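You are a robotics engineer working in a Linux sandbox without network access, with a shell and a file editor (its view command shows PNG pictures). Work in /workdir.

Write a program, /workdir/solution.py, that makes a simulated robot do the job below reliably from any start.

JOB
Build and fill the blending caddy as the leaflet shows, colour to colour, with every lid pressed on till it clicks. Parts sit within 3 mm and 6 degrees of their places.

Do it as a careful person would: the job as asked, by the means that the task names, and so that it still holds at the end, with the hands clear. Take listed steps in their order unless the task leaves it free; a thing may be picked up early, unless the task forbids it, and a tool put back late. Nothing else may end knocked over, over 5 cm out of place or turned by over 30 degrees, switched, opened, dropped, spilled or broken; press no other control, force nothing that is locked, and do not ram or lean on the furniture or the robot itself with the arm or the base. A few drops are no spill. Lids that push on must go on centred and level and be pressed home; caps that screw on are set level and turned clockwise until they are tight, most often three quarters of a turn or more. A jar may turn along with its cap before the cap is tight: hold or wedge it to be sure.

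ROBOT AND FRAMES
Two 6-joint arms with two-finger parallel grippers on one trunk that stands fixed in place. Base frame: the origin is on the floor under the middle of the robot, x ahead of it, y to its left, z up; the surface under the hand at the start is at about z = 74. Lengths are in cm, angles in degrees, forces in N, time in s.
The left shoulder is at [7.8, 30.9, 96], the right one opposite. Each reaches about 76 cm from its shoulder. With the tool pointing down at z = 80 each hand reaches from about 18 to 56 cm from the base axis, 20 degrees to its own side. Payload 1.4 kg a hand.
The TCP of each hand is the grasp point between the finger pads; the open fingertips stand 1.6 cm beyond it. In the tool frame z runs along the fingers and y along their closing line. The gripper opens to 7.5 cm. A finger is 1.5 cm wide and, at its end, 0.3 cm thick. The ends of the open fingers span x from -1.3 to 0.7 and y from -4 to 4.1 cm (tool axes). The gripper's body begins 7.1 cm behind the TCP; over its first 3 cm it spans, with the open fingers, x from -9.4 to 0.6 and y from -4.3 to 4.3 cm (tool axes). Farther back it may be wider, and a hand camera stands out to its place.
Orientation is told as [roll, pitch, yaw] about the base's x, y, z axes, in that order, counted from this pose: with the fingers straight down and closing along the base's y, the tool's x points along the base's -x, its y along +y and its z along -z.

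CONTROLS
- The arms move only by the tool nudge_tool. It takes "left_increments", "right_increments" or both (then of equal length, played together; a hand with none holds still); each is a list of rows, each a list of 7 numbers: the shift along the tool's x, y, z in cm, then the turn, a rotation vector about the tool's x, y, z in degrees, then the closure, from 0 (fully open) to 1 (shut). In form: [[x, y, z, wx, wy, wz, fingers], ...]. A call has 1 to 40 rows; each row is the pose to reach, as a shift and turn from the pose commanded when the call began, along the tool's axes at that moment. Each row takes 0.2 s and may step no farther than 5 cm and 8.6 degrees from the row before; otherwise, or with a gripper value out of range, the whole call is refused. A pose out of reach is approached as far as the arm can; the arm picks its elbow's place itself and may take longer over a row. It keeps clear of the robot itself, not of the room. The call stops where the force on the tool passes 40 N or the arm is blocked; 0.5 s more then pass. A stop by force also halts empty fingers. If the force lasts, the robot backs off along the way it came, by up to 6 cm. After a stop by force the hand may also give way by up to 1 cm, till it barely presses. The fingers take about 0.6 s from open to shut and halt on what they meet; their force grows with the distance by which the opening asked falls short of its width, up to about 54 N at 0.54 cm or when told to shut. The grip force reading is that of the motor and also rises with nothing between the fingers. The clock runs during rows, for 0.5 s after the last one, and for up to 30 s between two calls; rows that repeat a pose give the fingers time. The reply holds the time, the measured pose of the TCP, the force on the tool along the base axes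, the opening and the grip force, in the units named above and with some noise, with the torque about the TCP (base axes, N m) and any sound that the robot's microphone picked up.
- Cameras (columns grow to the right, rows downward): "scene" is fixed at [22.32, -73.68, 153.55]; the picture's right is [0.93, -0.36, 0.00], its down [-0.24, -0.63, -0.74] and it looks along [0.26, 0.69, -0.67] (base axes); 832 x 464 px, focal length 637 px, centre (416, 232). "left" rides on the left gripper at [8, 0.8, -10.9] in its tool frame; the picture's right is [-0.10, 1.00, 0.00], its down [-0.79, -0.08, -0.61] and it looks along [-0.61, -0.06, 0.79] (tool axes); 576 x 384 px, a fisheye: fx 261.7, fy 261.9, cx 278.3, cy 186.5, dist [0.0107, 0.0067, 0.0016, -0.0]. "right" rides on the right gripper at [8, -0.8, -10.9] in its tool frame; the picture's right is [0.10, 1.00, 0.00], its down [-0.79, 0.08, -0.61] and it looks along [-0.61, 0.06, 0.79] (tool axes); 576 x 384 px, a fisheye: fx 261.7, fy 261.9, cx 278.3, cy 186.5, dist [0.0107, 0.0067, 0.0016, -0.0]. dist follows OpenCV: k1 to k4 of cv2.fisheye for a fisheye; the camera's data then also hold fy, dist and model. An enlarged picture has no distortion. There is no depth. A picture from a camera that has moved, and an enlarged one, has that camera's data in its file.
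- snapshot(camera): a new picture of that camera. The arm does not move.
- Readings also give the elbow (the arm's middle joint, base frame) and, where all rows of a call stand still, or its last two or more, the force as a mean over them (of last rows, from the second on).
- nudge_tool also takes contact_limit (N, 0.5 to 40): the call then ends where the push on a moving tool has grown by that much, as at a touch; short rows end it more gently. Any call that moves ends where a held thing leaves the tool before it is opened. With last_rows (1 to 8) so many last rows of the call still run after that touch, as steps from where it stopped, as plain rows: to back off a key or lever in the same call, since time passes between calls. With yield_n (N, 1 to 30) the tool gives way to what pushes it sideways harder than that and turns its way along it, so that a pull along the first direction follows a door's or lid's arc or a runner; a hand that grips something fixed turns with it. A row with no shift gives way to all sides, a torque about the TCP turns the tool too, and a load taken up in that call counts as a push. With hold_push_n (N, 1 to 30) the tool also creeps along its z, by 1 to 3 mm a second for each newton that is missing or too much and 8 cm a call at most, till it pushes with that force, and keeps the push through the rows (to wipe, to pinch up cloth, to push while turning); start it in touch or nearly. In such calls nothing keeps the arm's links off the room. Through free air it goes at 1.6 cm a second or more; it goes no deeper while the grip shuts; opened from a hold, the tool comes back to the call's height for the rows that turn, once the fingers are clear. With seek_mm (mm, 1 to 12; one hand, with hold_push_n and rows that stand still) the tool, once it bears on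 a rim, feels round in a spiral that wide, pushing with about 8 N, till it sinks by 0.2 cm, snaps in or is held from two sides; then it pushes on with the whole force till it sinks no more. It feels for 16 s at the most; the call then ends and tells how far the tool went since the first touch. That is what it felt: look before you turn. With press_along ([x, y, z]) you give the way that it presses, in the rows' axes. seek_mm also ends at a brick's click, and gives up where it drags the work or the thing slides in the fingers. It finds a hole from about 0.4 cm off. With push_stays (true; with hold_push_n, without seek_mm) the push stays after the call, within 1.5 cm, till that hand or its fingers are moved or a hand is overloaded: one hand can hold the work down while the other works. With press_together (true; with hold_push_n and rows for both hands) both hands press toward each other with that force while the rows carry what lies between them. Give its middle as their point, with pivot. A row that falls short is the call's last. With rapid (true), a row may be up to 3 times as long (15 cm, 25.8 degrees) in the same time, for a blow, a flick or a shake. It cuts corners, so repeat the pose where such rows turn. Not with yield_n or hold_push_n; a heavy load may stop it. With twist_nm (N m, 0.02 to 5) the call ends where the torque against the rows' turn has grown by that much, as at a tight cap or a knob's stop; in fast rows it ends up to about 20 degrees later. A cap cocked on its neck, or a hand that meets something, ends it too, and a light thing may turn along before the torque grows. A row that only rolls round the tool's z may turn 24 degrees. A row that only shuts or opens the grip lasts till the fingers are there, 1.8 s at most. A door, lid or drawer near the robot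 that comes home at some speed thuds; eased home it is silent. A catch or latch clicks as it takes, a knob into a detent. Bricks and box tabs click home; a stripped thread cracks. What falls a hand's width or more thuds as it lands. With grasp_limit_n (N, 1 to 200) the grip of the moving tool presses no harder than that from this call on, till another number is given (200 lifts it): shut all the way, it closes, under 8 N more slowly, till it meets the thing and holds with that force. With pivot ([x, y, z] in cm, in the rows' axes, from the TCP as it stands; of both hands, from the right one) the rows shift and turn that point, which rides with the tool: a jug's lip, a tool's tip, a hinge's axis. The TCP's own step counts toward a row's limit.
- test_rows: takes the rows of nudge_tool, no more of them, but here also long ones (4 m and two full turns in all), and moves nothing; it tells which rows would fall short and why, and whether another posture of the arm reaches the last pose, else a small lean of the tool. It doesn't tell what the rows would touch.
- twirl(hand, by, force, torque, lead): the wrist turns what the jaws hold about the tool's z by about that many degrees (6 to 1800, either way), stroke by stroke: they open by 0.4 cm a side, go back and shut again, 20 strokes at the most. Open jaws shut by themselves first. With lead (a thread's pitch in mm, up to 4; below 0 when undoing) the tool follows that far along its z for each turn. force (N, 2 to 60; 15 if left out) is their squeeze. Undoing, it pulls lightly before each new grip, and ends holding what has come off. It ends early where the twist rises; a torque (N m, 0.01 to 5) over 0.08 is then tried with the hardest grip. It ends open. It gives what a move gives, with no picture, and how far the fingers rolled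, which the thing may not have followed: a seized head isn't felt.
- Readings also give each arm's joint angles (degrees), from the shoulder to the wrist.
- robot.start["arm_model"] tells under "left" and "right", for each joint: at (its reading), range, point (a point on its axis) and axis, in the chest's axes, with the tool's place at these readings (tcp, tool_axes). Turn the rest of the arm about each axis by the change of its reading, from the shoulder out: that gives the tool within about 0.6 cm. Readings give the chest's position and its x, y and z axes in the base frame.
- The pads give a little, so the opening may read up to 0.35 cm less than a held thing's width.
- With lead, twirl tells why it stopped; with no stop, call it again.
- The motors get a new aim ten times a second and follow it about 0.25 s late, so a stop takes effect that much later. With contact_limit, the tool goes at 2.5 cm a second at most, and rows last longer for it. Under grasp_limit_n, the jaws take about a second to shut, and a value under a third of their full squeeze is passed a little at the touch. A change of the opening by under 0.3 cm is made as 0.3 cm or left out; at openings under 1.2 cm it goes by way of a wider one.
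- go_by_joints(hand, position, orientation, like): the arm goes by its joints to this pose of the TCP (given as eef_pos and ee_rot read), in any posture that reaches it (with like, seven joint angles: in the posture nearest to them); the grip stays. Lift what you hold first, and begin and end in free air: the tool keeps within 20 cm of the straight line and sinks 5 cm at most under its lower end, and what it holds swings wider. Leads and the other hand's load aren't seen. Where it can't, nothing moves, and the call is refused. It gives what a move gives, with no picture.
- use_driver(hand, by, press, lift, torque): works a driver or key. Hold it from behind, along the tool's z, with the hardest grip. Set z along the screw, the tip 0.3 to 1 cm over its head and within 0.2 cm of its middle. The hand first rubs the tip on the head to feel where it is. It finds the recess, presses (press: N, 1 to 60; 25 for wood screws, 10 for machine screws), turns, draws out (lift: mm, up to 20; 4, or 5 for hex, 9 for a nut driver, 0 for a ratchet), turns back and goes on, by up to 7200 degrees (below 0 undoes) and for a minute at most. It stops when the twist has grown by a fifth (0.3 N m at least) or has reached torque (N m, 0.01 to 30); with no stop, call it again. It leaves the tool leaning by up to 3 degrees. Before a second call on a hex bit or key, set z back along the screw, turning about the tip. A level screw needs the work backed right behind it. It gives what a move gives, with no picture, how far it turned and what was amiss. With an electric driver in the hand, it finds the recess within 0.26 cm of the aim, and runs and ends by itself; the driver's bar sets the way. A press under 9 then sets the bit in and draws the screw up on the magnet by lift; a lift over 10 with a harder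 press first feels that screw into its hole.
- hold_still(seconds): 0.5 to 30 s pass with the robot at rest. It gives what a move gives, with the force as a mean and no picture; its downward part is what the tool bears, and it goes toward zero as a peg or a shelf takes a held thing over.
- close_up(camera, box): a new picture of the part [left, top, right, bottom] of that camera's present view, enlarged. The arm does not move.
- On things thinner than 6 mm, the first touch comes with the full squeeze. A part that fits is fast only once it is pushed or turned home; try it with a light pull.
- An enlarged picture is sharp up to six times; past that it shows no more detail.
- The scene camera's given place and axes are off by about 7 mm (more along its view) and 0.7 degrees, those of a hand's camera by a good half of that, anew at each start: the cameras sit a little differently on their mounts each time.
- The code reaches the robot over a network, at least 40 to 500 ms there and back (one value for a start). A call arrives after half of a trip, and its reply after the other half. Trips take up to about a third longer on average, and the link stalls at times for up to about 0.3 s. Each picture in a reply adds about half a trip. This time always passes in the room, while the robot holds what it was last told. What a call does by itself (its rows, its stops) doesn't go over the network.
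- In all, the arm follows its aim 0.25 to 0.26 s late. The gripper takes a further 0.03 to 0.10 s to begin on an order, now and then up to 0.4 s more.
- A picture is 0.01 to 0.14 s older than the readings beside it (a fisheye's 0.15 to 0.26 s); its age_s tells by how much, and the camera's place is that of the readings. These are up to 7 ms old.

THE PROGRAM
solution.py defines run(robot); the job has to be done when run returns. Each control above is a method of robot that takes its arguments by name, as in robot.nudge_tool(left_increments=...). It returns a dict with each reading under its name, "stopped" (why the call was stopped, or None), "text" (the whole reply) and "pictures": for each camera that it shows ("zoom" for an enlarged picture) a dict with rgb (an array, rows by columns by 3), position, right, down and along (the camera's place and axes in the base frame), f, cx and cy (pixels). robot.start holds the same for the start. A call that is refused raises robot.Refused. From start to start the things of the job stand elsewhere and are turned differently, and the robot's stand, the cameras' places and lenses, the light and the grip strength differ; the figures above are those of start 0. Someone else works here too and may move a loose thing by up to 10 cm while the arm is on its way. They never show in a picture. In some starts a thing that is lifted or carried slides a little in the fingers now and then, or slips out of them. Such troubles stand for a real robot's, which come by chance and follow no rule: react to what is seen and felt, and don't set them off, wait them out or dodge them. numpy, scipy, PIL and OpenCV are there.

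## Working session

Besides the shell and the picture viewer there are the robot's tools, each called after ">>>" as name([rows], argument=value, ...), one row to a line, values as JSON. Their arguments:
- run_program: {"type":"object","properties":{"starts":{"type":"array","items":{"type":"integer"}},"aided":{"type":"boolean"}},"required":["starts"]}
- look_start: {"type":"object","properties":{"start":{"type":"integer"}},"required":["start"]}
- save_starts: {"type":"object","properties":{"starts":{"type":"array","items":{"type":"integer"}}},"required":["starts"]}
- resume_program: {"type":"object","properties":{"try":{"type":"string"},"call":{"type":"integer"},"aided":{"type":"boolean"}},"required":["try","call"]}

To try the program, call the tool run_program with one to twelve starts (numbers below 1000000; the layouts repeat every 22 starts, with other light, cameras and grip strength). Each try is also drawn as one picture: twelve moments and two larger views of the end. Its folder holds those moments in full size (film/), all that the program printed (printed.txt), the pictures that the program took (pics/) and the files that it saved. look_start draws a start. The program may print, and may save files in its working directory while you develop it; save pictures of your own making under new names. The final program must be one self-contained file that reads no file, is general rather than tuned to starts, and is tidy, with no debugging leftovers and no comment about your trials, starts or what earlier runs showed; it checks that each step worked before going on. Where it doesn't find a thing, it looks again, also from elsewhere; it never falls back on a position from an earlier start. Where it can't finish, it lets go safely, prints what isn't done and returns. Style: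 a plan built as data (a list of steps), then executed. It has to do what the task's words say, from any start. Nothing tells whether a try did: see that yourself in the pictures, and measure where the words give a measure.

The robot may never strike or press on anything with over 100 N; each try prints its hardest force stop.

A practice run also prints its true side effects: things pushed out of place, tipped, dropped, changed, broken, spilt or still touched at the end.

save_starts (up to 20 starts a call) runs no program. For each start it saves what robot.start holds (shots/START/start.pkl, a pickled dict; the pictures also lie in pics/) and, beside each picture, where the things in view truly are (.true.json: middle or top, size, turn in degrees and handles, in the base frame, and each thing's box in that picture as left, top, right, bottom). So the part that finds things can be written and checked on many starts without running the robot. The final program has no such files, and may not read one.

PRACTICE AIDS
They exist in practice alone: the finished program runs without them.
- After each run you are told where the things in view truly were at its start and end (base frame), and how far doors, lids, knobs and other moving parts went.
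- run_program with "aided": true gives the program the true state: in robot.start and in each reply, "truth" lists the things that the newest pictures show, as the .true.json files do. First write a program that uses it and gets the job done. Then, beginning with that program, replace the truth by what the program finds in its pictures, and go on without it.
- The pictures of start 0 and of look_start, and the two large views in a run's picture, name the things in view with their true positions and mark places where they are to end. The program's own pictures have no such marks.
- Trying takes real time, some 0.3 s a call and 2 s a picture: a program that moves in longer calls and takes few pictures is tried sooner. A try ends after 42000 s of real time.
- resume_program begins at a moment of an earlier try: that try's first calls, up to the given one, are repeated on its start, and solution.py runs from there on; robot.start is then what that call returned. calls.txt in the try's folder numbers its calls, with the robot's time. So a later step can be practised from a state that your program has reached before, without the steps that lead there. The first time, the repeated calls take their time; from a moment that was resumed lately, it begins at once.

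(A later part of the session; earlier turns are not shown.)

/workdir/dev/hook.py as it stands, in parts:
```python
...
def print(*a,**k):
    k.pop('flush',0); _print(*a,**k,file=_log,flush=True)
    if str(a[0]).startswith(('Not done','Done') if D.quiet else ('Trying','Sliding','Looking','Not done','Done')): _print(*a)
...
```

View /workdir/dev/t2.png

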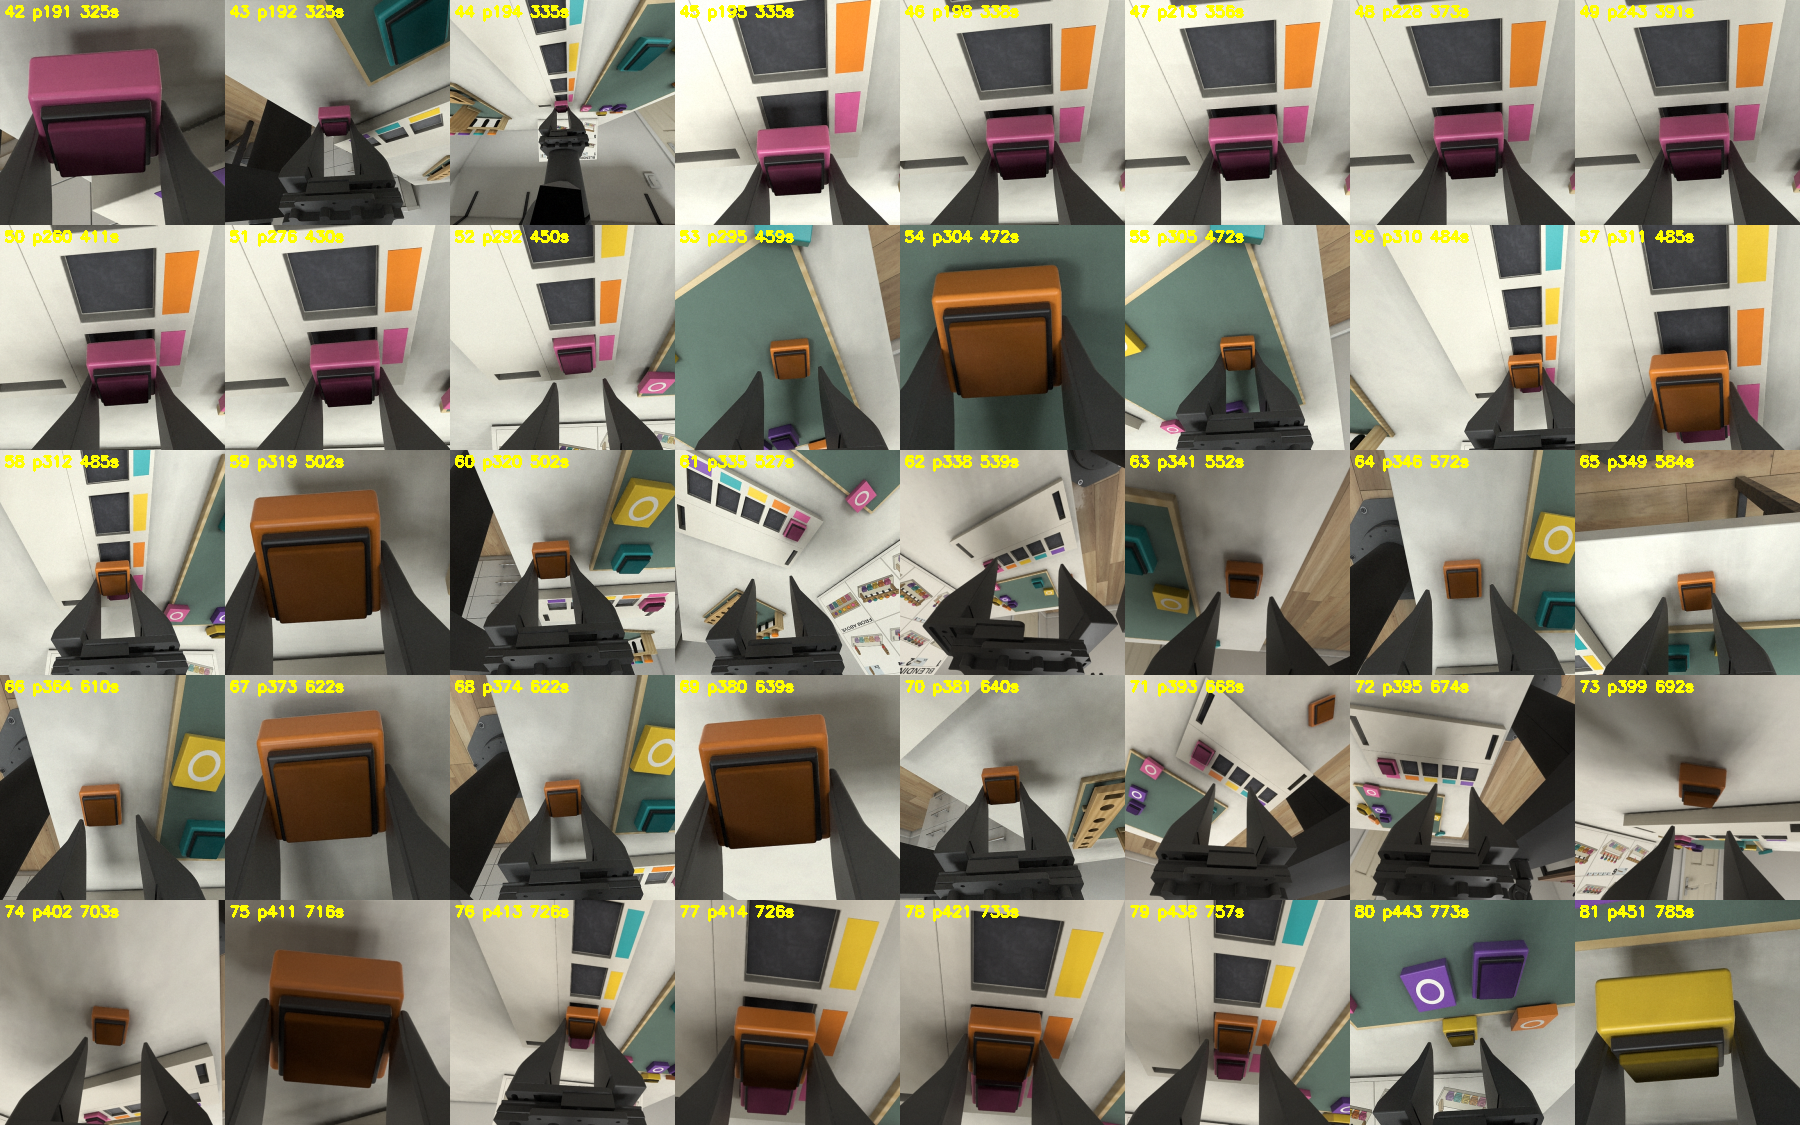

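```bash
cd /workdir/dev; cat ../src/45_hand.py; cat > t12.py <<'E'
from lib import *
import os
def pics(run):
    for f in sorted(glob.glob(f'/workdir/runs/{run}/pics/*zoom.json'),key=lambda p:int(os.path.basename(p).split('_')[0])):
        p=json.load(open(f)); p['n']=int(os.path.basename(f).split('_')[0]); p['file']=f[:-4]+'png'; yield p
def load(p): p['rgb']=cv2.imread(p['file'])[:,:,::-1].copy(); return p
if __name__=='__main__':
    for p in list(pics('052_start119'))[:34]: print(p['n'],p['f'],p['cx'],p['cy'],p['position'],end=' | ')
E
python t12.py | cut -c1-1800
```

```text
# ---------------------------------------------------------------- the hand

OPEN = 7.5
# Cuts through a finger: z, back x, front x, thickness.
FINGER = ((1.6, -0.55, 0.65, 0.25), (-1.2, -3.1, 0.65, 0.72), (-3.4, -5.0, 0.65, 1.6), (-5.3, -9.4, 0.65, 2.35),
          (-6.9, -9.4, 0.65, 2.35))
FINGERTIP = np.array([(-0.55, 0, 1.6), (0.65, 0, 1.6)])
BETWEEN_PADS = np.array([(x, 0, z) for x in (-0.55, 0, 0.65) for z in (0, 0.8, 1.6)])
# Where the robot keeps its hands from going: its stand and the mounts of its shoulders.
TRUNK = [hull(corners((35, 120, 60), (0, 0, 57)))] + [hull(corners((40, 14, 24), (0, y, 90))) for y in (-31, 31)]


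@functools.lru_cache(256)
def hand_shape(gap):
    """The hand in the tool's frame. Its solids leave out the camera, whose view they block."""
    cuts = [np.array([(x, gap / 2 + y, z) for x in (back, front) for y in (0, thick)])
            for z, back, front, thick in FINGER]
    pieces = [np.vstack(pair) * (1, side, 1) for pair in zip(cuts, cuts[1:]) for side in (1, -1)]
    pieces += [corners((10.2, 8.8, 3), (-4.4, 0, -7.9)), corners((7.6, 5.8, 12), (-5.4, 0, -15))]
    shape = Shape()
    for piece in pieces:
        shape.solid(piece)
    shape.done()
    camera = [corners((3.2, 4.6, 3.2), (8.5, 0, -11.8)), corners((8, 1, 1), (3, 0, -12))]
    points = [skin(piece, 0.7 if k < 2 else 2.5) for k, piece in enumerate(pieces + camera)]
    shape.points = np.unique(np.vstack(points).round(2), axis=0)
    return shape


def fingers_shape(gap):
    """The outline of the fingers as the hand's own camera sees it."""
    shape, face = Shape(0.15), unit(X - Z)
    edges = (((0.70, 2.06, -4.5), (0.66, 0.80, -1.4), Y), ((0.62, 0.70, -0.8), (0.65, 0.27, 1.45), Y),
             ((-0.52, -0.025, 1.4), (-3.75, 0.12, -2.5), -Y), ((0.6, 0.02, 1.44), (0.6, 0.18, 1.44), Z))
    for mirror in np.array([(1, 1, 1), (1, -1, 1)]):
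        for start, end, out in edges:
            shape.line((start + Y * gap / 2) * mirror, (end + Y * gap / 2) * mirror, face, out * mirror,
                       PAINT, "dark", weight=4 if out is Z else 1)
    return shape.done()


def pinch(tips, yaw, pitch, bite):
    """The tool's pose with the fingertips reaching down to a point and gripping the stretch above it."""
    T = pose(rot(Z * yaw) @ rot(Y * pitch) @ DOWN, tips) @ shift((-0.05, 0, bite / 2 - 1.6))
    return raised(T, tips[2] - apply(T, FINGERTIP)[:, 2].min())


5 311.8 288.5 395.5 [22.83, 38.71, 113.11] | 8 311.8 288.5 395.5 [35.27, 35.95, 108.47] | 10 311.8 288.5 395.5 [34.98, 22.41, 108.29] | 11 697.8 288.7 283.0 [34.98, 22.41, 108.29] | 14 311.8 288.5 395.5 [28.86, 10.5, 108.32] | 15 697.8 288.7 283.0 [28.86, 10.5, 108.32] | 17 311.8 288.5 395.5 [23.5, 19.95, 112.15] | 18 697.8 288.7 283.0 [23.5, 19.95, 112.15] | 22 311.8 288.5 395.5 [22.55, -38.71, 113.44] | 25 311.8 288.5 395.5 [34.85, -35.97, 108.66] | 27 311.8 288.5 395.5 [34.73, -22.71, 108.67] | 28 697.8 288.7 283.0 [34.73, -22.7, 108.67] | 31 311.8 288.5 395.5 [28.52, -10.67, 108.85] | 33 311.8 288.5 395.5 [23.16, -20.13, 112.47] | 42 311.8 288.5 395.5 [22.65, 37.5, 113.15] | 45 311.8 288.5 395.5 [34.33, 40.36, 107.61] | 47 311.8 288.5 395.5 [35.61, 26.15, 108.0] | 48 697.8 288.7 283.0 [35.61, 26.15, 108.0] | 51 311.8 288.5 395.5 [27.99, 9.25, 107.35] | 52 697.8 288.7 283.0 [27.99, 9.25, 107.35] | 54 311.8 288.5 395.5 [24.69, 20.29, 111.72] | 55 697.8 288.7 283.0 [24.69, 20.29, 111.72] | 59 311.8 288.5 395.5 [22.69, -40.13, 113.13] | 62 311.8 288.5 395.5 [34.88, -37.97, 109.43] | 64 311.8 288.5 395.5 [34.73, -23.8, 108.81] | 67 311.8 288.5 395.5 [25.54, -7.55, 108.52] | 69 311.8 288.5 395.5 [24.25, -22.64, 112.23] | 76 306.6 281.3 325.7 [48.8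, 11.54, 86.21] | 86 305.7 262.2 326.6 [37.79, -10.07, 97.89] | 92 306.6 281.3 325.7 [48.82, 11.57, 86.08] | 122 306.5 279.0 325.8 [39.76, 13.67, 87.42] | 126 454.5 290.0 440.1 [36.26, 19.24, 88.49] | 135 1373.9 281.2 423.8 [36.98, 18.11, 86.13] | 136 349.5 294.8 361.5 [36.99, 18.11, 86.14] | 
```

```bash
cd /workdir && md5sum solution.py bak/solution_052.py && ls runs | tail -15 && sed -n 1,200p src/75_hands.py
```

```text
cc758fa22f65f89473d9a453c52d5e3b  solution.py
cc758fa22f65f89473d9a453c52d5e3b  bak/solution_052.py
051_start101
051_start113
051_start92
052_start114
052_start115
052_start116
052_start118
052_start119
052_start120
052_start121
052_start122
052_start123
052_start124
052_start135
052_start139
# ---------------------------------------------------------------- looking

LOOKOUTS = rad([[25, 8, 84, 85, 0, 0], [10, 28, 65, 75, 0, 0], [-16, 28, 65, 75, 0, 0], [-42, 28, 65, 75, 0, 0],
                [-32, 10, 84, 83, 0, 0]])
WIDE_BOX, FINGER_BOX = (110, 0, 446, 260), (180, 90, 376, 286)


class Hands:
    """Both arms: how they get about, and what they find out with their cameras."""

    def __init__(self, robot):
        self.robot = robot
        self.arms = [Arm(robot, side) for side in ("left", "right")]
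        self.scene = Scene()
        self.base = self.scene.base
        self.heading = 0.0
        self.setbacks = 0
        self.inspected = None

    def planner(self, without=(), care=1.0):
        return Planner(self.scene, without, care, whim=2.0 * self.setbacks)

    def load(self, arm):
        return next((part for part in self.scene.parts.values() if part.carrier is arm), None)

    def park(self, arm):
        if norm(arm.aim - arm.posture(REST)) > 0.1:
            arm.swing(self.planner(care=0.3).way(arm, arm.posture(REST), self.load(arm)))

    def travel(self, arm, q):
        self.park(self.arms[arm is self.arms[0]])
        load = self.load(arm)
        arm.swing(self.planner(care=0.3).way(arm, q, load), pace=2.5 if load else 3.5, rest=3)

    def check_hold(self, arm):
        part = self.load(arm)
        if part and arm.gap < 0.45:
            part.lose()
            raise Trouble(f"the {part.name} has slipped from the hand")

    def back_off(self):
        """After a setback: lifts the hands clear, and gives up the place of whatever has left them."""
        for arm in self.arms:
            with contextlib.suppress(Trouble):
                arm.play([arm.aim] * 4)
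            with contextlib.suppress(Trouble):
                self.check_hold(arm)
            if arm.T[2, 3] < TABLE + 18:
                with contextlib.suppress(Trouble):
                    arm.glide(raised(arm.T, 2 + (self.load(arm).kind.entry if self.load(arm) else 1)), lead=0)

    # ------------------------------------------------------------ from afar

    def sweep(self):
        """Wide views of the whole table, each with the arm that took it."""
        views = []
        for arm in self.arms:
            for q in LOOKOUTS + rad(CHANCE.normal(size=LOOKOUTS.shape) * (4, 1, 1, 0, 2, 8)) * min(self.setbacks, 1):
                arm.swing([arm.posture(q)], rest=3)
                views.append((arm, arm.enlarge(WIDE_BOX)))
                if arm.mount_share < 0.9 and q[0] < 0:
                    self.find_fingers(arm)
            arm.swing([arm.posture(REST)])
        return views

    @staticmethod
    def find_fingers(arm):
        """Measures how the camera sits on the hand."""
        view = arm.enlarge(FINGER_BOX)
        view.T, view.eye, view.covers = view.held_at, view.held_at[:3, 3], []
        found = fit(view, fingers_shape(view.gap), np.eye(4), spread(0.4, 0.4, 0.25, 0.25))
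        if found.good() and found.share > arm.mount_share:
            arm.mount, arm.mount_share = inv(found.T), found.share

    def find_base(self, view):
        """The best fit of the caddy anywhere in a view."""
        mounted = [part for part in self.scene.parts.values() if part.carrier is self.base]
        solids, caddy = self.scene.blockers(mounted + [self.base]), self.scene.caddy()
        fits = [fit(view, caddy, T, spread(0.8, 1.5, 3, 4), solids)
                for T in candidates(view, self.base.shape, shift(Z * BASE_TOP), GRID.reshape(-1, 3), 3)]
        return max(fits, key=lambda found: found.count, default=Fit(None))

    def calibrate(self, views):
        """Finds the offsets of the joints that make all views agree on one level base."""
        records = []
        for arm, view in views:
            found = self.find_base(arm.place(view))
            if found.good(0.75, 150):
                doubt = 4 * np.linalg.inv(found.information + 1e-6 * np.eye(6)) + spread(0.1, 0.1, 0.25, 0.25) ** 2
                records.append((arm, view, inv(view.T) @ found.T, np.linalg.cholesky(np.linalg.inv(doubt)).T))
                self.base.put(found.T)
        if len({arm.side for arm, *_ in records}) < 2:
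            raise Trouble("the base was not seen from both hands")

        def misses(x):
            self.arms[0].offsets, self.arms[1].offsets = x[:6], x[6:12]
            self.base.put(flat(x[12], x[13], BASE_TOP, x[14]))
            return np.concatenate([x[:12] / rad(2)] + [
                weight @ between(arm.pose_at(view.q) @ arm.mount @ view.held_at @ seen, self.base.T)
                for arm, view, seen, weight in records])

        first = np.r_[np.zeros(12), self.base.T[:2, 3], yaw_of(self.base.T)]
        misses(least_squares(misses, first, loss="soft_l1", f_scale=2).x)

    def survey(self):
        for arm in self.arms:
            arm.swing([arm.posture(REST)])
        views = self.sweep()
        if not all(arm.mount_share for arm in self.arms):
            raise Trouble("the fingers are not seen clearly")
        self.calibrate(views)
        self.heading = yaw_of(self.base.T)
        views = [arm.place(view) for arm, view in views]
        self.scene.chart(views)
        self.scene.spot_all(views)

    def overlook(self, point, radius, count):
        """Views of the table round a point from several sides, each taken with an empty hand."""
        arms = [arm for arm in self.arms if not self.load(arm)]
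        for arm, q in itertools.islice(self.planner().vantages(arms, point), count):
            self.travel(arm, q)
            yield arm.look(corners((2 * radius, 2 * radius, 0), (*point[:2], MAT)))

    def look_all_over(self):
        for arm in self.arms:
            self.park(arm)
        return [view for _, view in self.sweep()]

    def search(self, part):
        """Looks for a part round the place where it last was, and then wherever its colour shows."""
        def places():
            if part.last is not None:
                yield part.last, 14
            yield from ((point, 6) for point in self.scene.hints(part, self.look_all_over()))

        for point, radius in places():
            best = Fit(None)
            for view in self.overlook(point, radius, 3):
                best = max(best, self.scene.recognise(part, view, point, radius), key=evidence)
                if best.good(0.85, 150):
                    break
            if evidence(best) > 52:
                return part.put(best.T)
        raise Trouble(f"the {part.name} is not to be found")

    def search_base(self):
        """Looks for the base, if it has gone missing."""
        def views():
            yield from self.overlook(self.base.last, 20, 2)
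            yield from self.look_all_over()

        if self.base.last is None:
            return
        for view in views():
            found = self.find_base(view)
            if found.good(0.65, 120):
                self.base.last = None
                return self.base.put(levelled(found.T, BASE_TOP))
        raise Trouble("the base is not to be found")

    # ------------------------------------------------------------ from near by

    def see_caddy(self, view, first, without=(), awaited=None):
        """Fits the caddy to a view: the first from this side, or one that follows it."""
        others = [part for part in (*map(self.load, self.arms), *without) if part]
        solids = [solid for part in others + self.scene.loose() for solid in placed(part.shape.solids, part.T)]
        guess = levelled(self.base.T, BASE_TOP) if first else self.base.T
        caddy = self.scene.caddy(without, awaited)
        sigmas = (spread(0.15, 0.15, 0.4, 0.4), spread(0.6, 0.4, 1, 1.5), spread(1.2, 0.5, 1.5, 4),
                  hinged(view.T[:3, :3], guess[:3, 3] - view.eye) @ spread(0.7, 0.7, 3, 2))
        best = Fit(None)
        for sigma in sigmas[1:] if first else sigmas[:2]:
            found = fit(view, caddy, guess, sigma, solids)
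            best = found if found.share > best.share + 0.05 else best
            if best.good(0.72):
                break
        if not best.good(0.6 if first else 0.5):
            self.base.last = self.base.middle
            raise Trouble("the base is not where it was")
        self.base.put(best.T)

    def see_whole_caddy(self, arm, without=()):
        self.see_caddy(arm.look(apply(self.base.T, self.base.shape.points)), True, without)

    def see_held(self, view, part):
        """Fits a held part, which may have slid or swung between the fingers; says whether it is seen."""
        arm, solids, before = part.carrier, self.scene.blockers(), part.T
        closing, pads = arm.T[:3, 1], apply(arm.T, Z)
        self.check_hold(arm)

        def tried(view, T, slide, swing):
            sigma = hinged(arm.T[:3, :3], T[:3, 3] - pads) * (slide, 0.08, slide, rad(1), rad(swing), rad(1))
            found = fit(view, part.shape, T, sigma, solids, glare=0.3)
            found.share *= clearance(apply(inv(found.T) @ arm.T, BETWEEN_PADS), part.shape.solids) < 0.15
            return found

        best = tried(view, before, 0.15, 2)
        if not best.good(0.85, 20):
            best = max(best, tried(view, before, 0.5, 10), key=merit)
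        if not best.good(0.8, 20):
```

```bash
cd /workdir && cat dev/t12.py && cat dev/lib.py && cat src/45_hand.py && cat src/30_vision.py
```

```text
from lib import *
import os
def pics(run):
    for f in sorted(glob.glob(f'/workdir/runs/{run}/pics/*zoom.json'),key=lambda p:int(os.path.basename(p).split('_')[0])):
        p=json.load(open(f)); p['n']=int(os.path.basename(f).split('_')[0]); p['file']=f[:-4]+'png'; yield p
def load(p): p['rgb']=cv2.imread(p['file'])[:,:,::-1].copy(); return p
if __name__=='__main__':
    for p in list(pics('052_start119'))[:34]: print(p['n'],p['f'],p['cx'],p['cy'],p['position'],end=' | ')
import glob,pickle,sys,json,time
for _f in sorted(glob.glob('/workdir/src/[0-9]*.py')): exec(compile(open(_f).read().replace('(plain.T * trust) @ plain)\n','(plain.T * trust) @ plain); result.debug = (index, pixels + normals * place[rows, pick][:, None], normals, trust, hits / weights)\n'),_f,'exec'))
np.set_printoptions(precision=3,suppress=True,linewidth=180)
def draw(view,fits,solids=()):
    im=np.clip(255*(np.maximum(view.image,0)/max(0.5,np.percentile(view.image,99)))**0.75,0,255).astype('u1')[:,:,::-1].copy()
    for shape,f in fits:
        idx,P,px,*_=visible_edges(view,shape,f.T,solids)
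        hit=dict(zip(f.debug[0],f.debug[4])) if hasattr(f,'debug') else {}
        for i,p in zip(idx,px): cv2.circle(im,(int(p[0]*8),int(p[1]*8)),8,(0,255,0) if hit.get(i,0)>0.5 else (0,0,255),-1,cv2.LINE_AA,3)
    return im
def sheet(ims,n,name='/workdir/dev/t.png',k=1.0):
    ims=[cv2.resize(i,None,fx=k,fy=k,interpolation=cv2.INTER_AREA) for i in ims]
    h=max(i.shape[0] for i in ims); w=max(i.shape[1] for i in ims); M=np.zeros((h*((len(ims)+n-1)//n),w*n,3),'u1')
    for j,i in enumerate(ims): M[j//n*h:j//n*h+i.shape[0],j%n*w:j%n*w+i.shape[1]]=i
    cv2.imwrite(name,M)
def label(im,t): cv2.putText(im,t,(5,22),0,.7,(0,255,255),2); return im
def load_view(d,n):
    d=sorted(glob.glob(f'/workdir/runs/{d}*'))[-1]
    r=pickle.load(open(f'{d}/v{n:03d}.pkl','rb')); p=dict(r['pic']); p['rgb']=cv2.imdecode(p['rgb'],1)
    v=View(p,r['white']); v.T=r['T']; v.eye=v.T[:3,3]; v.covers=placed(hand_shape(round(r['gap'],1)).solids,r['tool']); v.rec=r; v.raw=p['rgb']
    return v
class Fake:
    class Refused(Exception): pass
    def __init__(s,st): s.start=st
def rundir(d): return sorted(glob.glob(f'/workdir/runs/{d}*'),key=len)[0]
def load_view(d,n):
    r=pickle.load(open(f'{rundir(d)}/v{n:03d}.pkl','rb')); p=dict(r['pic']); p['rgb']=cv2.imdecode(p['rgb'],1)
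    v=View(p,r['white']); v.T=r['T']; v.eye=v.T[:3,3]; v.covers=placed(hand_shape(round(r['gap'],1)).solids,r['tool']); v.rec=r; v.raw=p['rgb']
    v.q,v.gap,v.n=r['q'],r['gap'],n; off,mount,root=r['state']['arms'][r['side']]; v.held_at=inv(r['tool']@mount)@r['T']
    return v
def restore(d,n,survey=True):
    """builder as it was at view n"""
    B=Builder(Fake(pickle.load(open('/workdir/shots/0/start.pkl','rb')))); v=load_view(d,n); st=v.rec['state']; A={a.side:a for a in B.arms}
    for s,(o,m,r) in st['arms'].items(): A[s].offsets,A[s].mount,A[s].root=o,m,r; A[s].q=A[s].posture(REST); A[s].aim=A[s].q.copy()
    V=[]; k=1
    while len(V)<10:
        w=load_view(d,k); k+=1
        if w.f<400: V.append(A[w.rec['side']].place(w))
    if survey:
        B.base.put(load_view(d,k+ (1 if load_view(d,k).rec['state']['base'] is None else 0)).rec['state']['base']); B.scene.chart(V)
    B.views=V; B.base.put(st['base']); a=A[v.rec['side']]; a.q=v.q; a.aim=v.q.copy(); a.gap=v.gap; a.width=v.gap; B.arm=a
    B.scene.rack=[(box((25,4.4,7),-3.5*Z),T) for _,T in st['rack']]
    for k,(L,c) in st['parts'].items(): p=B.scene.parts[k]; p.local=L; p.carrier=B.base if c=='base' else A.get(c)
    return B,v
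# ---------------------------------------------------------------- the hand

OPEN = 7.5
# Cuts through a finger: z, back x, front x, thickness.
FINGER = ((1.6, -0.55, 0.65, 0.25), (-1.2, -3.1, 0.65, 0.72), (-3.4, -5.0, 0.65, 1.6), (-5.3, -9.4, 0.65, 2.35),
          (-6.9, -9.4, 0.65, 2.35))
FINGERTIP = np.array([(-0.55, 0, 1.6), (0.65, 0, 1.6)])
BETWEEN_PADS = np.array([(x, 0, z) for x in (-0.55, 0, 0.65) for z in (0, 0.8, 1.6)])
# Where the robot keeps its hands from going: its stand and the mounts of its shoulders.
TRUNK = [hull(corners((35, 120, 60), (0, 0, 57)))] + [hull(corners((40, 14, 24), (0, y, 90))) for y in (-31, 31)]


@functools.lru_cache(256)
def hand_shape(gap):
    """The hand in the tool's frame. Its solids leave out the camera, whose view they block."""
    cuts = [np.array([(x, gap / 2 + y, z) for x in (back, front) for y in (0, thick)])
            for z, back, front, thick in FINGER]
    pieces = [np.vstack(pair) * (1, side, 1) for pair in zip(cuts, cuts[1:]) for side in (1, -1)]
    pieces += [corners((10.2, 8.8, 3), (-4.4, 0, -7.9)), corners((7.6, 5.8, 12), (-5.4, 0, -15))]
    shape = Shape()
    for piece in pieces:
        shape.solid(piece)
    shape.done()
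    camera = [corners((3.2, 4.6, 3.2), (8.5, 0, -11.8)), corners((8, 1, 1), (3, 0, -12))]
    points = [skin(piece, 0.7 if k < 2 else 2.5) for k, piece in enumerate(pieces + camera)]
    shape.points = np.unique(np.vstack(points).round(2), axis=0)
    return shape


def fingers_shape(gap):
    """The outline of the fingers as the hand's own camera sees it."""
    shape, face = Shape(0.15), unit(X - Z)
    edges = (((0.70, 2.06, -4.5), (0.66, 0.80, -1.4), Y), ((0.62, 0.70, -0.8), (0.65, 0.27, 1.45), Y),
             ((-0.52, -0.025, 1.4), (-3.75, 0.12, -2.5), -Y), ((0.6, 0.02, 1.44), (0.6, 0.18, 1.44), Z))
    for mirror in np.array([(1, 1, 1), (1, -1, 1)]):
        for start, end, out in edges:
            shape.line((start + Y * gap / 2) * mirror, (end + Y * gap / 2) * mirror, face, out * mirror,
                       PAINT, "dark", weight=4 if out is Z else 1)
    return shape.done()


def pinch(tips, yaw, pitch, bite):
    """The tool's pose with the fingertips reaching down to a point and gripping the stretch above it."""
    T = pose(rot(Z * yaw) @ rot(Y * pitch) @ DOWN, tips) @ shift((-0.05, 0, bite / 2 - 1.6))
    return raised(T, tips[2] - apply(T, FINGERTIP)[:, 2].min())


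# ---------------------------------------------------------------- pictures

# Hue in degrees, its tolerance, and the range of saturation of each coloured stuff.
TINTS = {"pink": (334, 16, 0.36, 1.1), "orange": (24, 9, 0.68, 1.1), "yellow": (49, 9, 0.66, 1.1),
         "teal": (184, 12, 0.40, 1.1), "purple": (268, 20, 0.36, 1.1), "wood": (33, 11, 0.28, 0.74),
         "mat": (158, 16, 0.10, 0.46)}


def likeness(hsv, stuff, pale=1.0):
    """From 0 to 1: how much these colours look like the stuff, paled by glare or not."""
    hue, tolerance, least, most = TINTS[stuff]
    least = least * np.minimum(pale, np.clip(1.8 - 1.6 * hsv[..., 2], 0.65, 1))
    off = np.abs((hsv[..., 0] - hue + 180) % 360 - 180)
    return (np.clip(2 - off / tolerance, 0, 1) * np.clip((hsv[..., 1] - least) / 0.1 + 0.7, 0, 1)
            * np.clip((most - hsv[..., 1]) / 0.1 + 0.7, 0, 1) * np.clip(hsv[..., 2] / 0.04 - 1, 0, 1))


def camera_pose(picture):
    u, _, v = np.linalg.svd(np.array([picture["right"], picture["down"], picture["along"]], float).T)
    return pose(u @ v, picture["position"])


def white_of(rgb):
    """The colour of the bare table in a picture that shows much of it."""
    pixels = cv2.blur(rgb.astype(np.float32) / 255, (5, 5))[::4, ::4].reshape(-1, 3)
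    white = np.ones(3)
    for limit in (0.3, 0.12, 0.08):
        even = pixels / white
        plain = pixels[np.ptp(even, axis=1) < limit * even.max(1)]
        if len(plain) < 50:
            break
        light = plain.mean(1)
        white = np.median(plain[light >= np.percentile(light, 65)], axis=0)
    return white


class View:
    """An undistorted picture, with the pose of its camera and the solids that ride with the camera."""

    def __init__(self, picture, white):
        self.T, self.eye, self.covers = camera_pose(picture), np.array(picture["position"]), []
        self.f, self.centre = picture["f"], np.array([picture["cx"], picture["cy"]]) - 0.5
        image = picture["rgb"].astype(np.float32) * (0.7 / 255 / white).astype(np.float32)
        self.image = cv2.GaussianBlur(image, (0, 0), 0.8)
        self.size, self.masks = np.array(image.shape[1::-1]), {}

    def project(self, points):
        p = (np.asarray(points, float) - self.eye) @ self.T[:3, :3]
        return p[..., :2] / np.maximum(p[..., 2:], 1e-2) * self.f + self.centre

    def sample(self, pixels):
        pixels = np.clip(pixels, -9, 9999).astype(np.float32)
        return cv2.remap(self.image, pixels[..., 0], pixels[..., 1], cv2.INTER_LINEAR,
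                         borderMode=cv2.BORDER_REPLICATE)

    def colours(self, points):
        """Hue, saturation and value at a grid of points."""
        return cv2.cvtColor(self.sample(self.project(points)), cv2.COLOR_RGB2HSV)

    def shows(self, points, solids=(), margin=4):
        """Which points are in the picture and not behind the hand or one of the solids."""
        points = np.atleast_2d(points)
        pixels = self.project(points)
        seen = ((pixels > margin) & (pixels < self.size - margin)).all(1)
        index = np.flatnonzero(seen)
        seen[index] = ~hidden(self.eye, points[index], [*self.covers, *solids], 0.04)
        return seen

    def mask(self, stuff):
        """For each pixel, how much it looks like the stuff."""
        if stuff not in self.masks:
            hsv = cv2.cvtColor(cv2.GaussianBlur(self.image, (0, 0), 0.8), cv2.COLOR_RGB2HSV)
            self.masks[stuff] = np.pad(likeness(hsv, stuff)[1:-1, 1:-1], 1).astype(np.float32)
        return self.masks[stuff]

    def ink(self):
        """For each pixel: above zero on print, below zero on plain paper, and zero on the dark hand."""
        light = cv2.blur(self.image.min(2), (5, 5))
        paper = cv2.dilate(light, np.ones((35, 35)))
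        ink = (np.clip((0.9 - light / (paper + 1e-3)) / 0.2, 0, 1) - 0.4) * (light > 0.15) * (paper > 0.45)
        return np.pad(ink[1:-1, 1:-1], 1)

    def lookup(self, mask, points):
        u, v = np.moveaxis(np.clip(self.project(points) + 0.5, 0, self.size - 1).astype(int), -1, 0)
        return mask[v, u]


@dataclass
class Fit:
    """A fitted pose, the share of its visible edges that were found, and their number."""
    T: np.ndarray
    share: float = 0.0
    count: float = 0.0
    information: np.ndarray = field(default_factory=lambda: np.zeros((6, 6)))

    def good(self, share=0.6, count=25):
        return self.share >= share and self.count >= count


def merit(found):
    """A fit's share, made smaller where it rests on few edges."""
    return found.share * found.count / (found.count + 25 * found.share + 1e-9)


def evidence(found):
    """By how much the edges that a fit has found outweigh those that it has missed."""
    return found.count * max(0, 2 - 1 / (found.share + 1e-9))


def edge_table(view, pixels, normals, stuffs, creases, reach, glare):
    """Along each normal: where the edges are and how much each looks like the one expected.

    An edge between the wrong colours keeps the share of its strength that is put down to glare.
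    """
    steps = np.arange(-reach - 3, reach + 4)
    line = pixels[:, None] + steps[None, :, None] * normals[:, None]
    across = normals[:, None, ::-1] * (2, -2)
    profile = (view.sample(line - across) + view.sample(line) + view.sample(line + across)) / 3
    slope = norm(profile[:, 4:-2] - profile[:, 2:-4], axis=2)
    before = norm(profile[:, 3:-3] - profile[:, 1:-5], axis=2)
    after = norm(profile[:, 5:-1] - profile[:, 3:-3], axis=2)
    peak = (slope > before) & (slope >= after)
    place = steps[3:-3] + np.where(peak, 0.5 * (before - after) / np.minimum(before - 2 * slope + after, -1e-9), 0)
    strength = np.clip((slope / (profile[:, 3:-3].mean(2) + 0.15) - 0.035) / 0.12, 0, 1) * peak
    hsv, match = cv2.cvtColor(cv2.blur(profile, (3, 1)), cv2.COLOR_RGB2HSV), np.ones_like(strength)
    for index in np.unique(stuffs):
        rows, stuff = stuffs == index, STUFFS[index]
        inner, outer = hsv[rows, :-6], hsv[rows, 6:]
        if stuff in TINTS:
            inner, outer = likeness(inner, stuff, 0.6), likeness(outer, stuff, 0.6)
            match[rows] = np.where(creases[rows, None], inner * outer, inner * (1 - 0.5 * outer))
        elif stuff == "dark":
            match[rows] = inner[..., 2] < outer[..., 2]
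        elif stuff == "light":
            match[rows] = inner[..., 1] < outer[..., 1] - 0.12
    return place, strength * np.maximum(match, glare)


def visible_edges(view, shape, T, solids):
    eye = apply(inv(T), view.eye)
    P, D, out, stuffs, weights, creases, seen = shape.outline(eye)
    index = np.flatnonzero(seen)
    index = index[~hidden(eye, P[index], shape.solids, -0.01)]
    index = index[view.shows(apply(T, P[index]), solids)]
    points = apply(T, P[index])
    pixels = view.project(points)
    tangents = unit(view.project(points + 0.01 * D[index] @ T[:3, :3].T) - pixels)
    normals = tangents[:, ::-1] * (1, -1)
    outward = view.project(points + 0.01 * out[index] @ T[:3, :3].T) - pixels
    normals *= np.where((normals * outward).sum(1) < 0, -1, 1)[:, None]
    return index, points, pixels, normals, stuffs[index], weights[index], creases[index]


def edge_jacobian(view, points, normals, origin):
    """How far each edge moves along its normal, in pixels, per step of the pose."""
    p = (points - view.eye) @ view.T[:3, :3]
    g = np.c_[normals, -(normals * p[:, :2]).sum(1) / p[:, 2]] * view.f / p[:, 2:] @ view.T[:3, :3].T
    return np.c_[g, np.cross(points - origin, g)]


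def best_step(J, weights, strength, centre, size, blur):
    """The step, in standard deviations, that puts most edges on edges, by a narrowing random search."""
    reach = strength.shape[1] // 2
    table = np.zeros_like(strength, np.float32)
    for offset in range(-int(2 * blur), int(2 * blur) + 1):
        np.maximum(table, np.roll(strength, offset, 1) * math.exp(-0.5 * (offset / blur) ** 2), out=table)
    table[:, [0, -1]] = 0
    table *= weights[:, None]
    rows, random = np.arange(len(J)), np.random.default_rng(len(J))
    steps = random.normal(size=(1500, 6)) * np.linspace(0, 1.2 * size, 1500)[:, None]
    for _ in range(5):
        score = table[rows, np.clip(np.rint(steps @ J.T).astype(int) + reach, 0, 2 * reach)].sum(1)
        score = score / weights.sum() - 0.003 * (((steps - centre) / size) ** 2).sum(1)
        best = steps[np.argsort(-score)[:24]]
        parents = best[np.minimum(random.integers(24, size=300), random.integers(24, size=300))]
        mixed = best[random.integers(24, size=300)] - best[random.integers(24, size=300)]
        steps = np.vstack([best, parents + 0.5 * mixed + 0.06 * size * random.normal(size=(300, 6))])
    return best[0]


def fit(view, shape, guess, sigma, solids=(), search=True, glare=0.0):
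    """The pose near the guess at which the shape's edges lie on those of the picture."""
    T, result = guess, Fit(guess)
    for stage in range(0 if search else 2, 5):
        index, points, pixels, normals, stuffs, weights, creases = visible_edges(view, shape, T, solids)
        if len(index) < 10:
            return Fit(guess)
        plain = edge_jacobian(view, points, normals, T[:3, 3])
        J, centre = plain @ sigma, np.linalg.solve(sigma, between(T, guess))
        wander = np.median(norm(J, axis=1))
        reach = int(np.clip(wander * (3, 1.2, 0, 0, 0)[stage], (8, 8, 7, 4, 4)[stage], 90))
        place, strength = edge_table(view, pixels, normals, stuffs, creases, reach, glare)
        step, rows = np.zeros(6), np.arange(len(J))
        scale = (np.clip(wander / 5, 1.5, 5), np.clip(wander / 10, 1.2, 3), 1.5, 0.8, 0.6)[stage]
        if stage < 2:
            few = slice(None, None, 1 + len(J) // 220)
            step = best_step(J[few], weights[few], strength[few], centre, (1, 0.4)[stage], scale)
        for _ in range(5):
            miss = place - (J @ step)[:, None]
            pick = (strength * np.exp(-miss ** 2 / (8 * scale ** 2))).argmax(1)
            miss, found = miss[rows, pick], strength[rows, pick]
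            trust = weights * found / (1 + (miss / scale) ** 2) ** 2 / (2 * scale) ** 2
            step = step + np.linalg.solve((J.T * trust) @ J + np.eye(6), J.T @ (trust * miss) + centre - step)
        T = moved(T, sigma @ step)
        near = np.clip(0.045 * view.f / norm(points - view.eye, axis=1), 1.3, 3.5)
        hits = weights * np.minimum(2.5 * found, 1) * (np.abs(miss) < near)
        result = Fit(T, hits.sum() / weights.sum(), hits.sum(), (plain.T * trust) @ plain)
    return result


def marks_of(shape, rest):
    """For each tint of a resting shape: points that should show it, and points beside it that should not."""
    random, marks = np.random.default_rng(0), []
    for stuff, vertices in shape.tints:
        vertices = apply(rest, vertices)
        points = random.uniform(vertices.min(0) - (1, 1, 0), vertices.max(0) + (1, 1, 0), (1500, 3))
        rim = cv2.convexHull(vertices[:, :2].astype(np.float32))
        away = np.array([-cv2.pointPolygonTest(rim, (x, y), True) for x, y, _ in points])
        count = 40 // len(shape.tints)
        inner = points[(away < -0.1) & (outside(points, hull(vertices)) < 0)]
        marks.append((stuff, inner[:count], points[(away > 0.3) & (away < 0.9)][:count]))
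    return marks


def candidates(view, shape, rest, spots, count, solids=()):
    """The likeliest poses of a shape that lies as in rest, turned any way, on one of the spots."""
    marks = marks_of(shape, rest)
    anchor = marks[0][1].mean(0)
    cells = np.c_[spots[:, :2], np.full(len(spots), anchor[2])]
    cells = cells[view.lookup(cv2.dilate(view.mask(marks[0][0]), np.ones((5, 5))), cells) > 0.6]
    cells = cells[view.shows(cells, solids)]
    yaws = rad(np.arange(0, 360, 5) if np.ptp(shape.points[:, 0]) > 10 else np.arange(0, 180, 15))
    scores = np.zeros((len(cells), len(yaws)))
    for (k, yaw), (stuff, inner, outer) in itertools.product(enumerate(yaws), marks):
        for points, sign in ((inner, 1), (outer, -1)):
            shown = view.lookup(view.mask(stuff), cells[:, None] + (points - anchor) @ rot(Z * yaw).T)
            scores[:, k] += sign * shown.mean(1) / len(marks)
    found = []
    while len(found) < count and scores.size and scores.max() > 0.2:
        cell, k = np.unravel_index(scores.argmax(), scores.shape)
        found.append(pose(rot(Z * yaws[k]), cells[cell]) @ shift(-anchor) @ rest)
        scores[norm(cells - cells[cell], axis=1) < 2.2] = 0
    return found
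```

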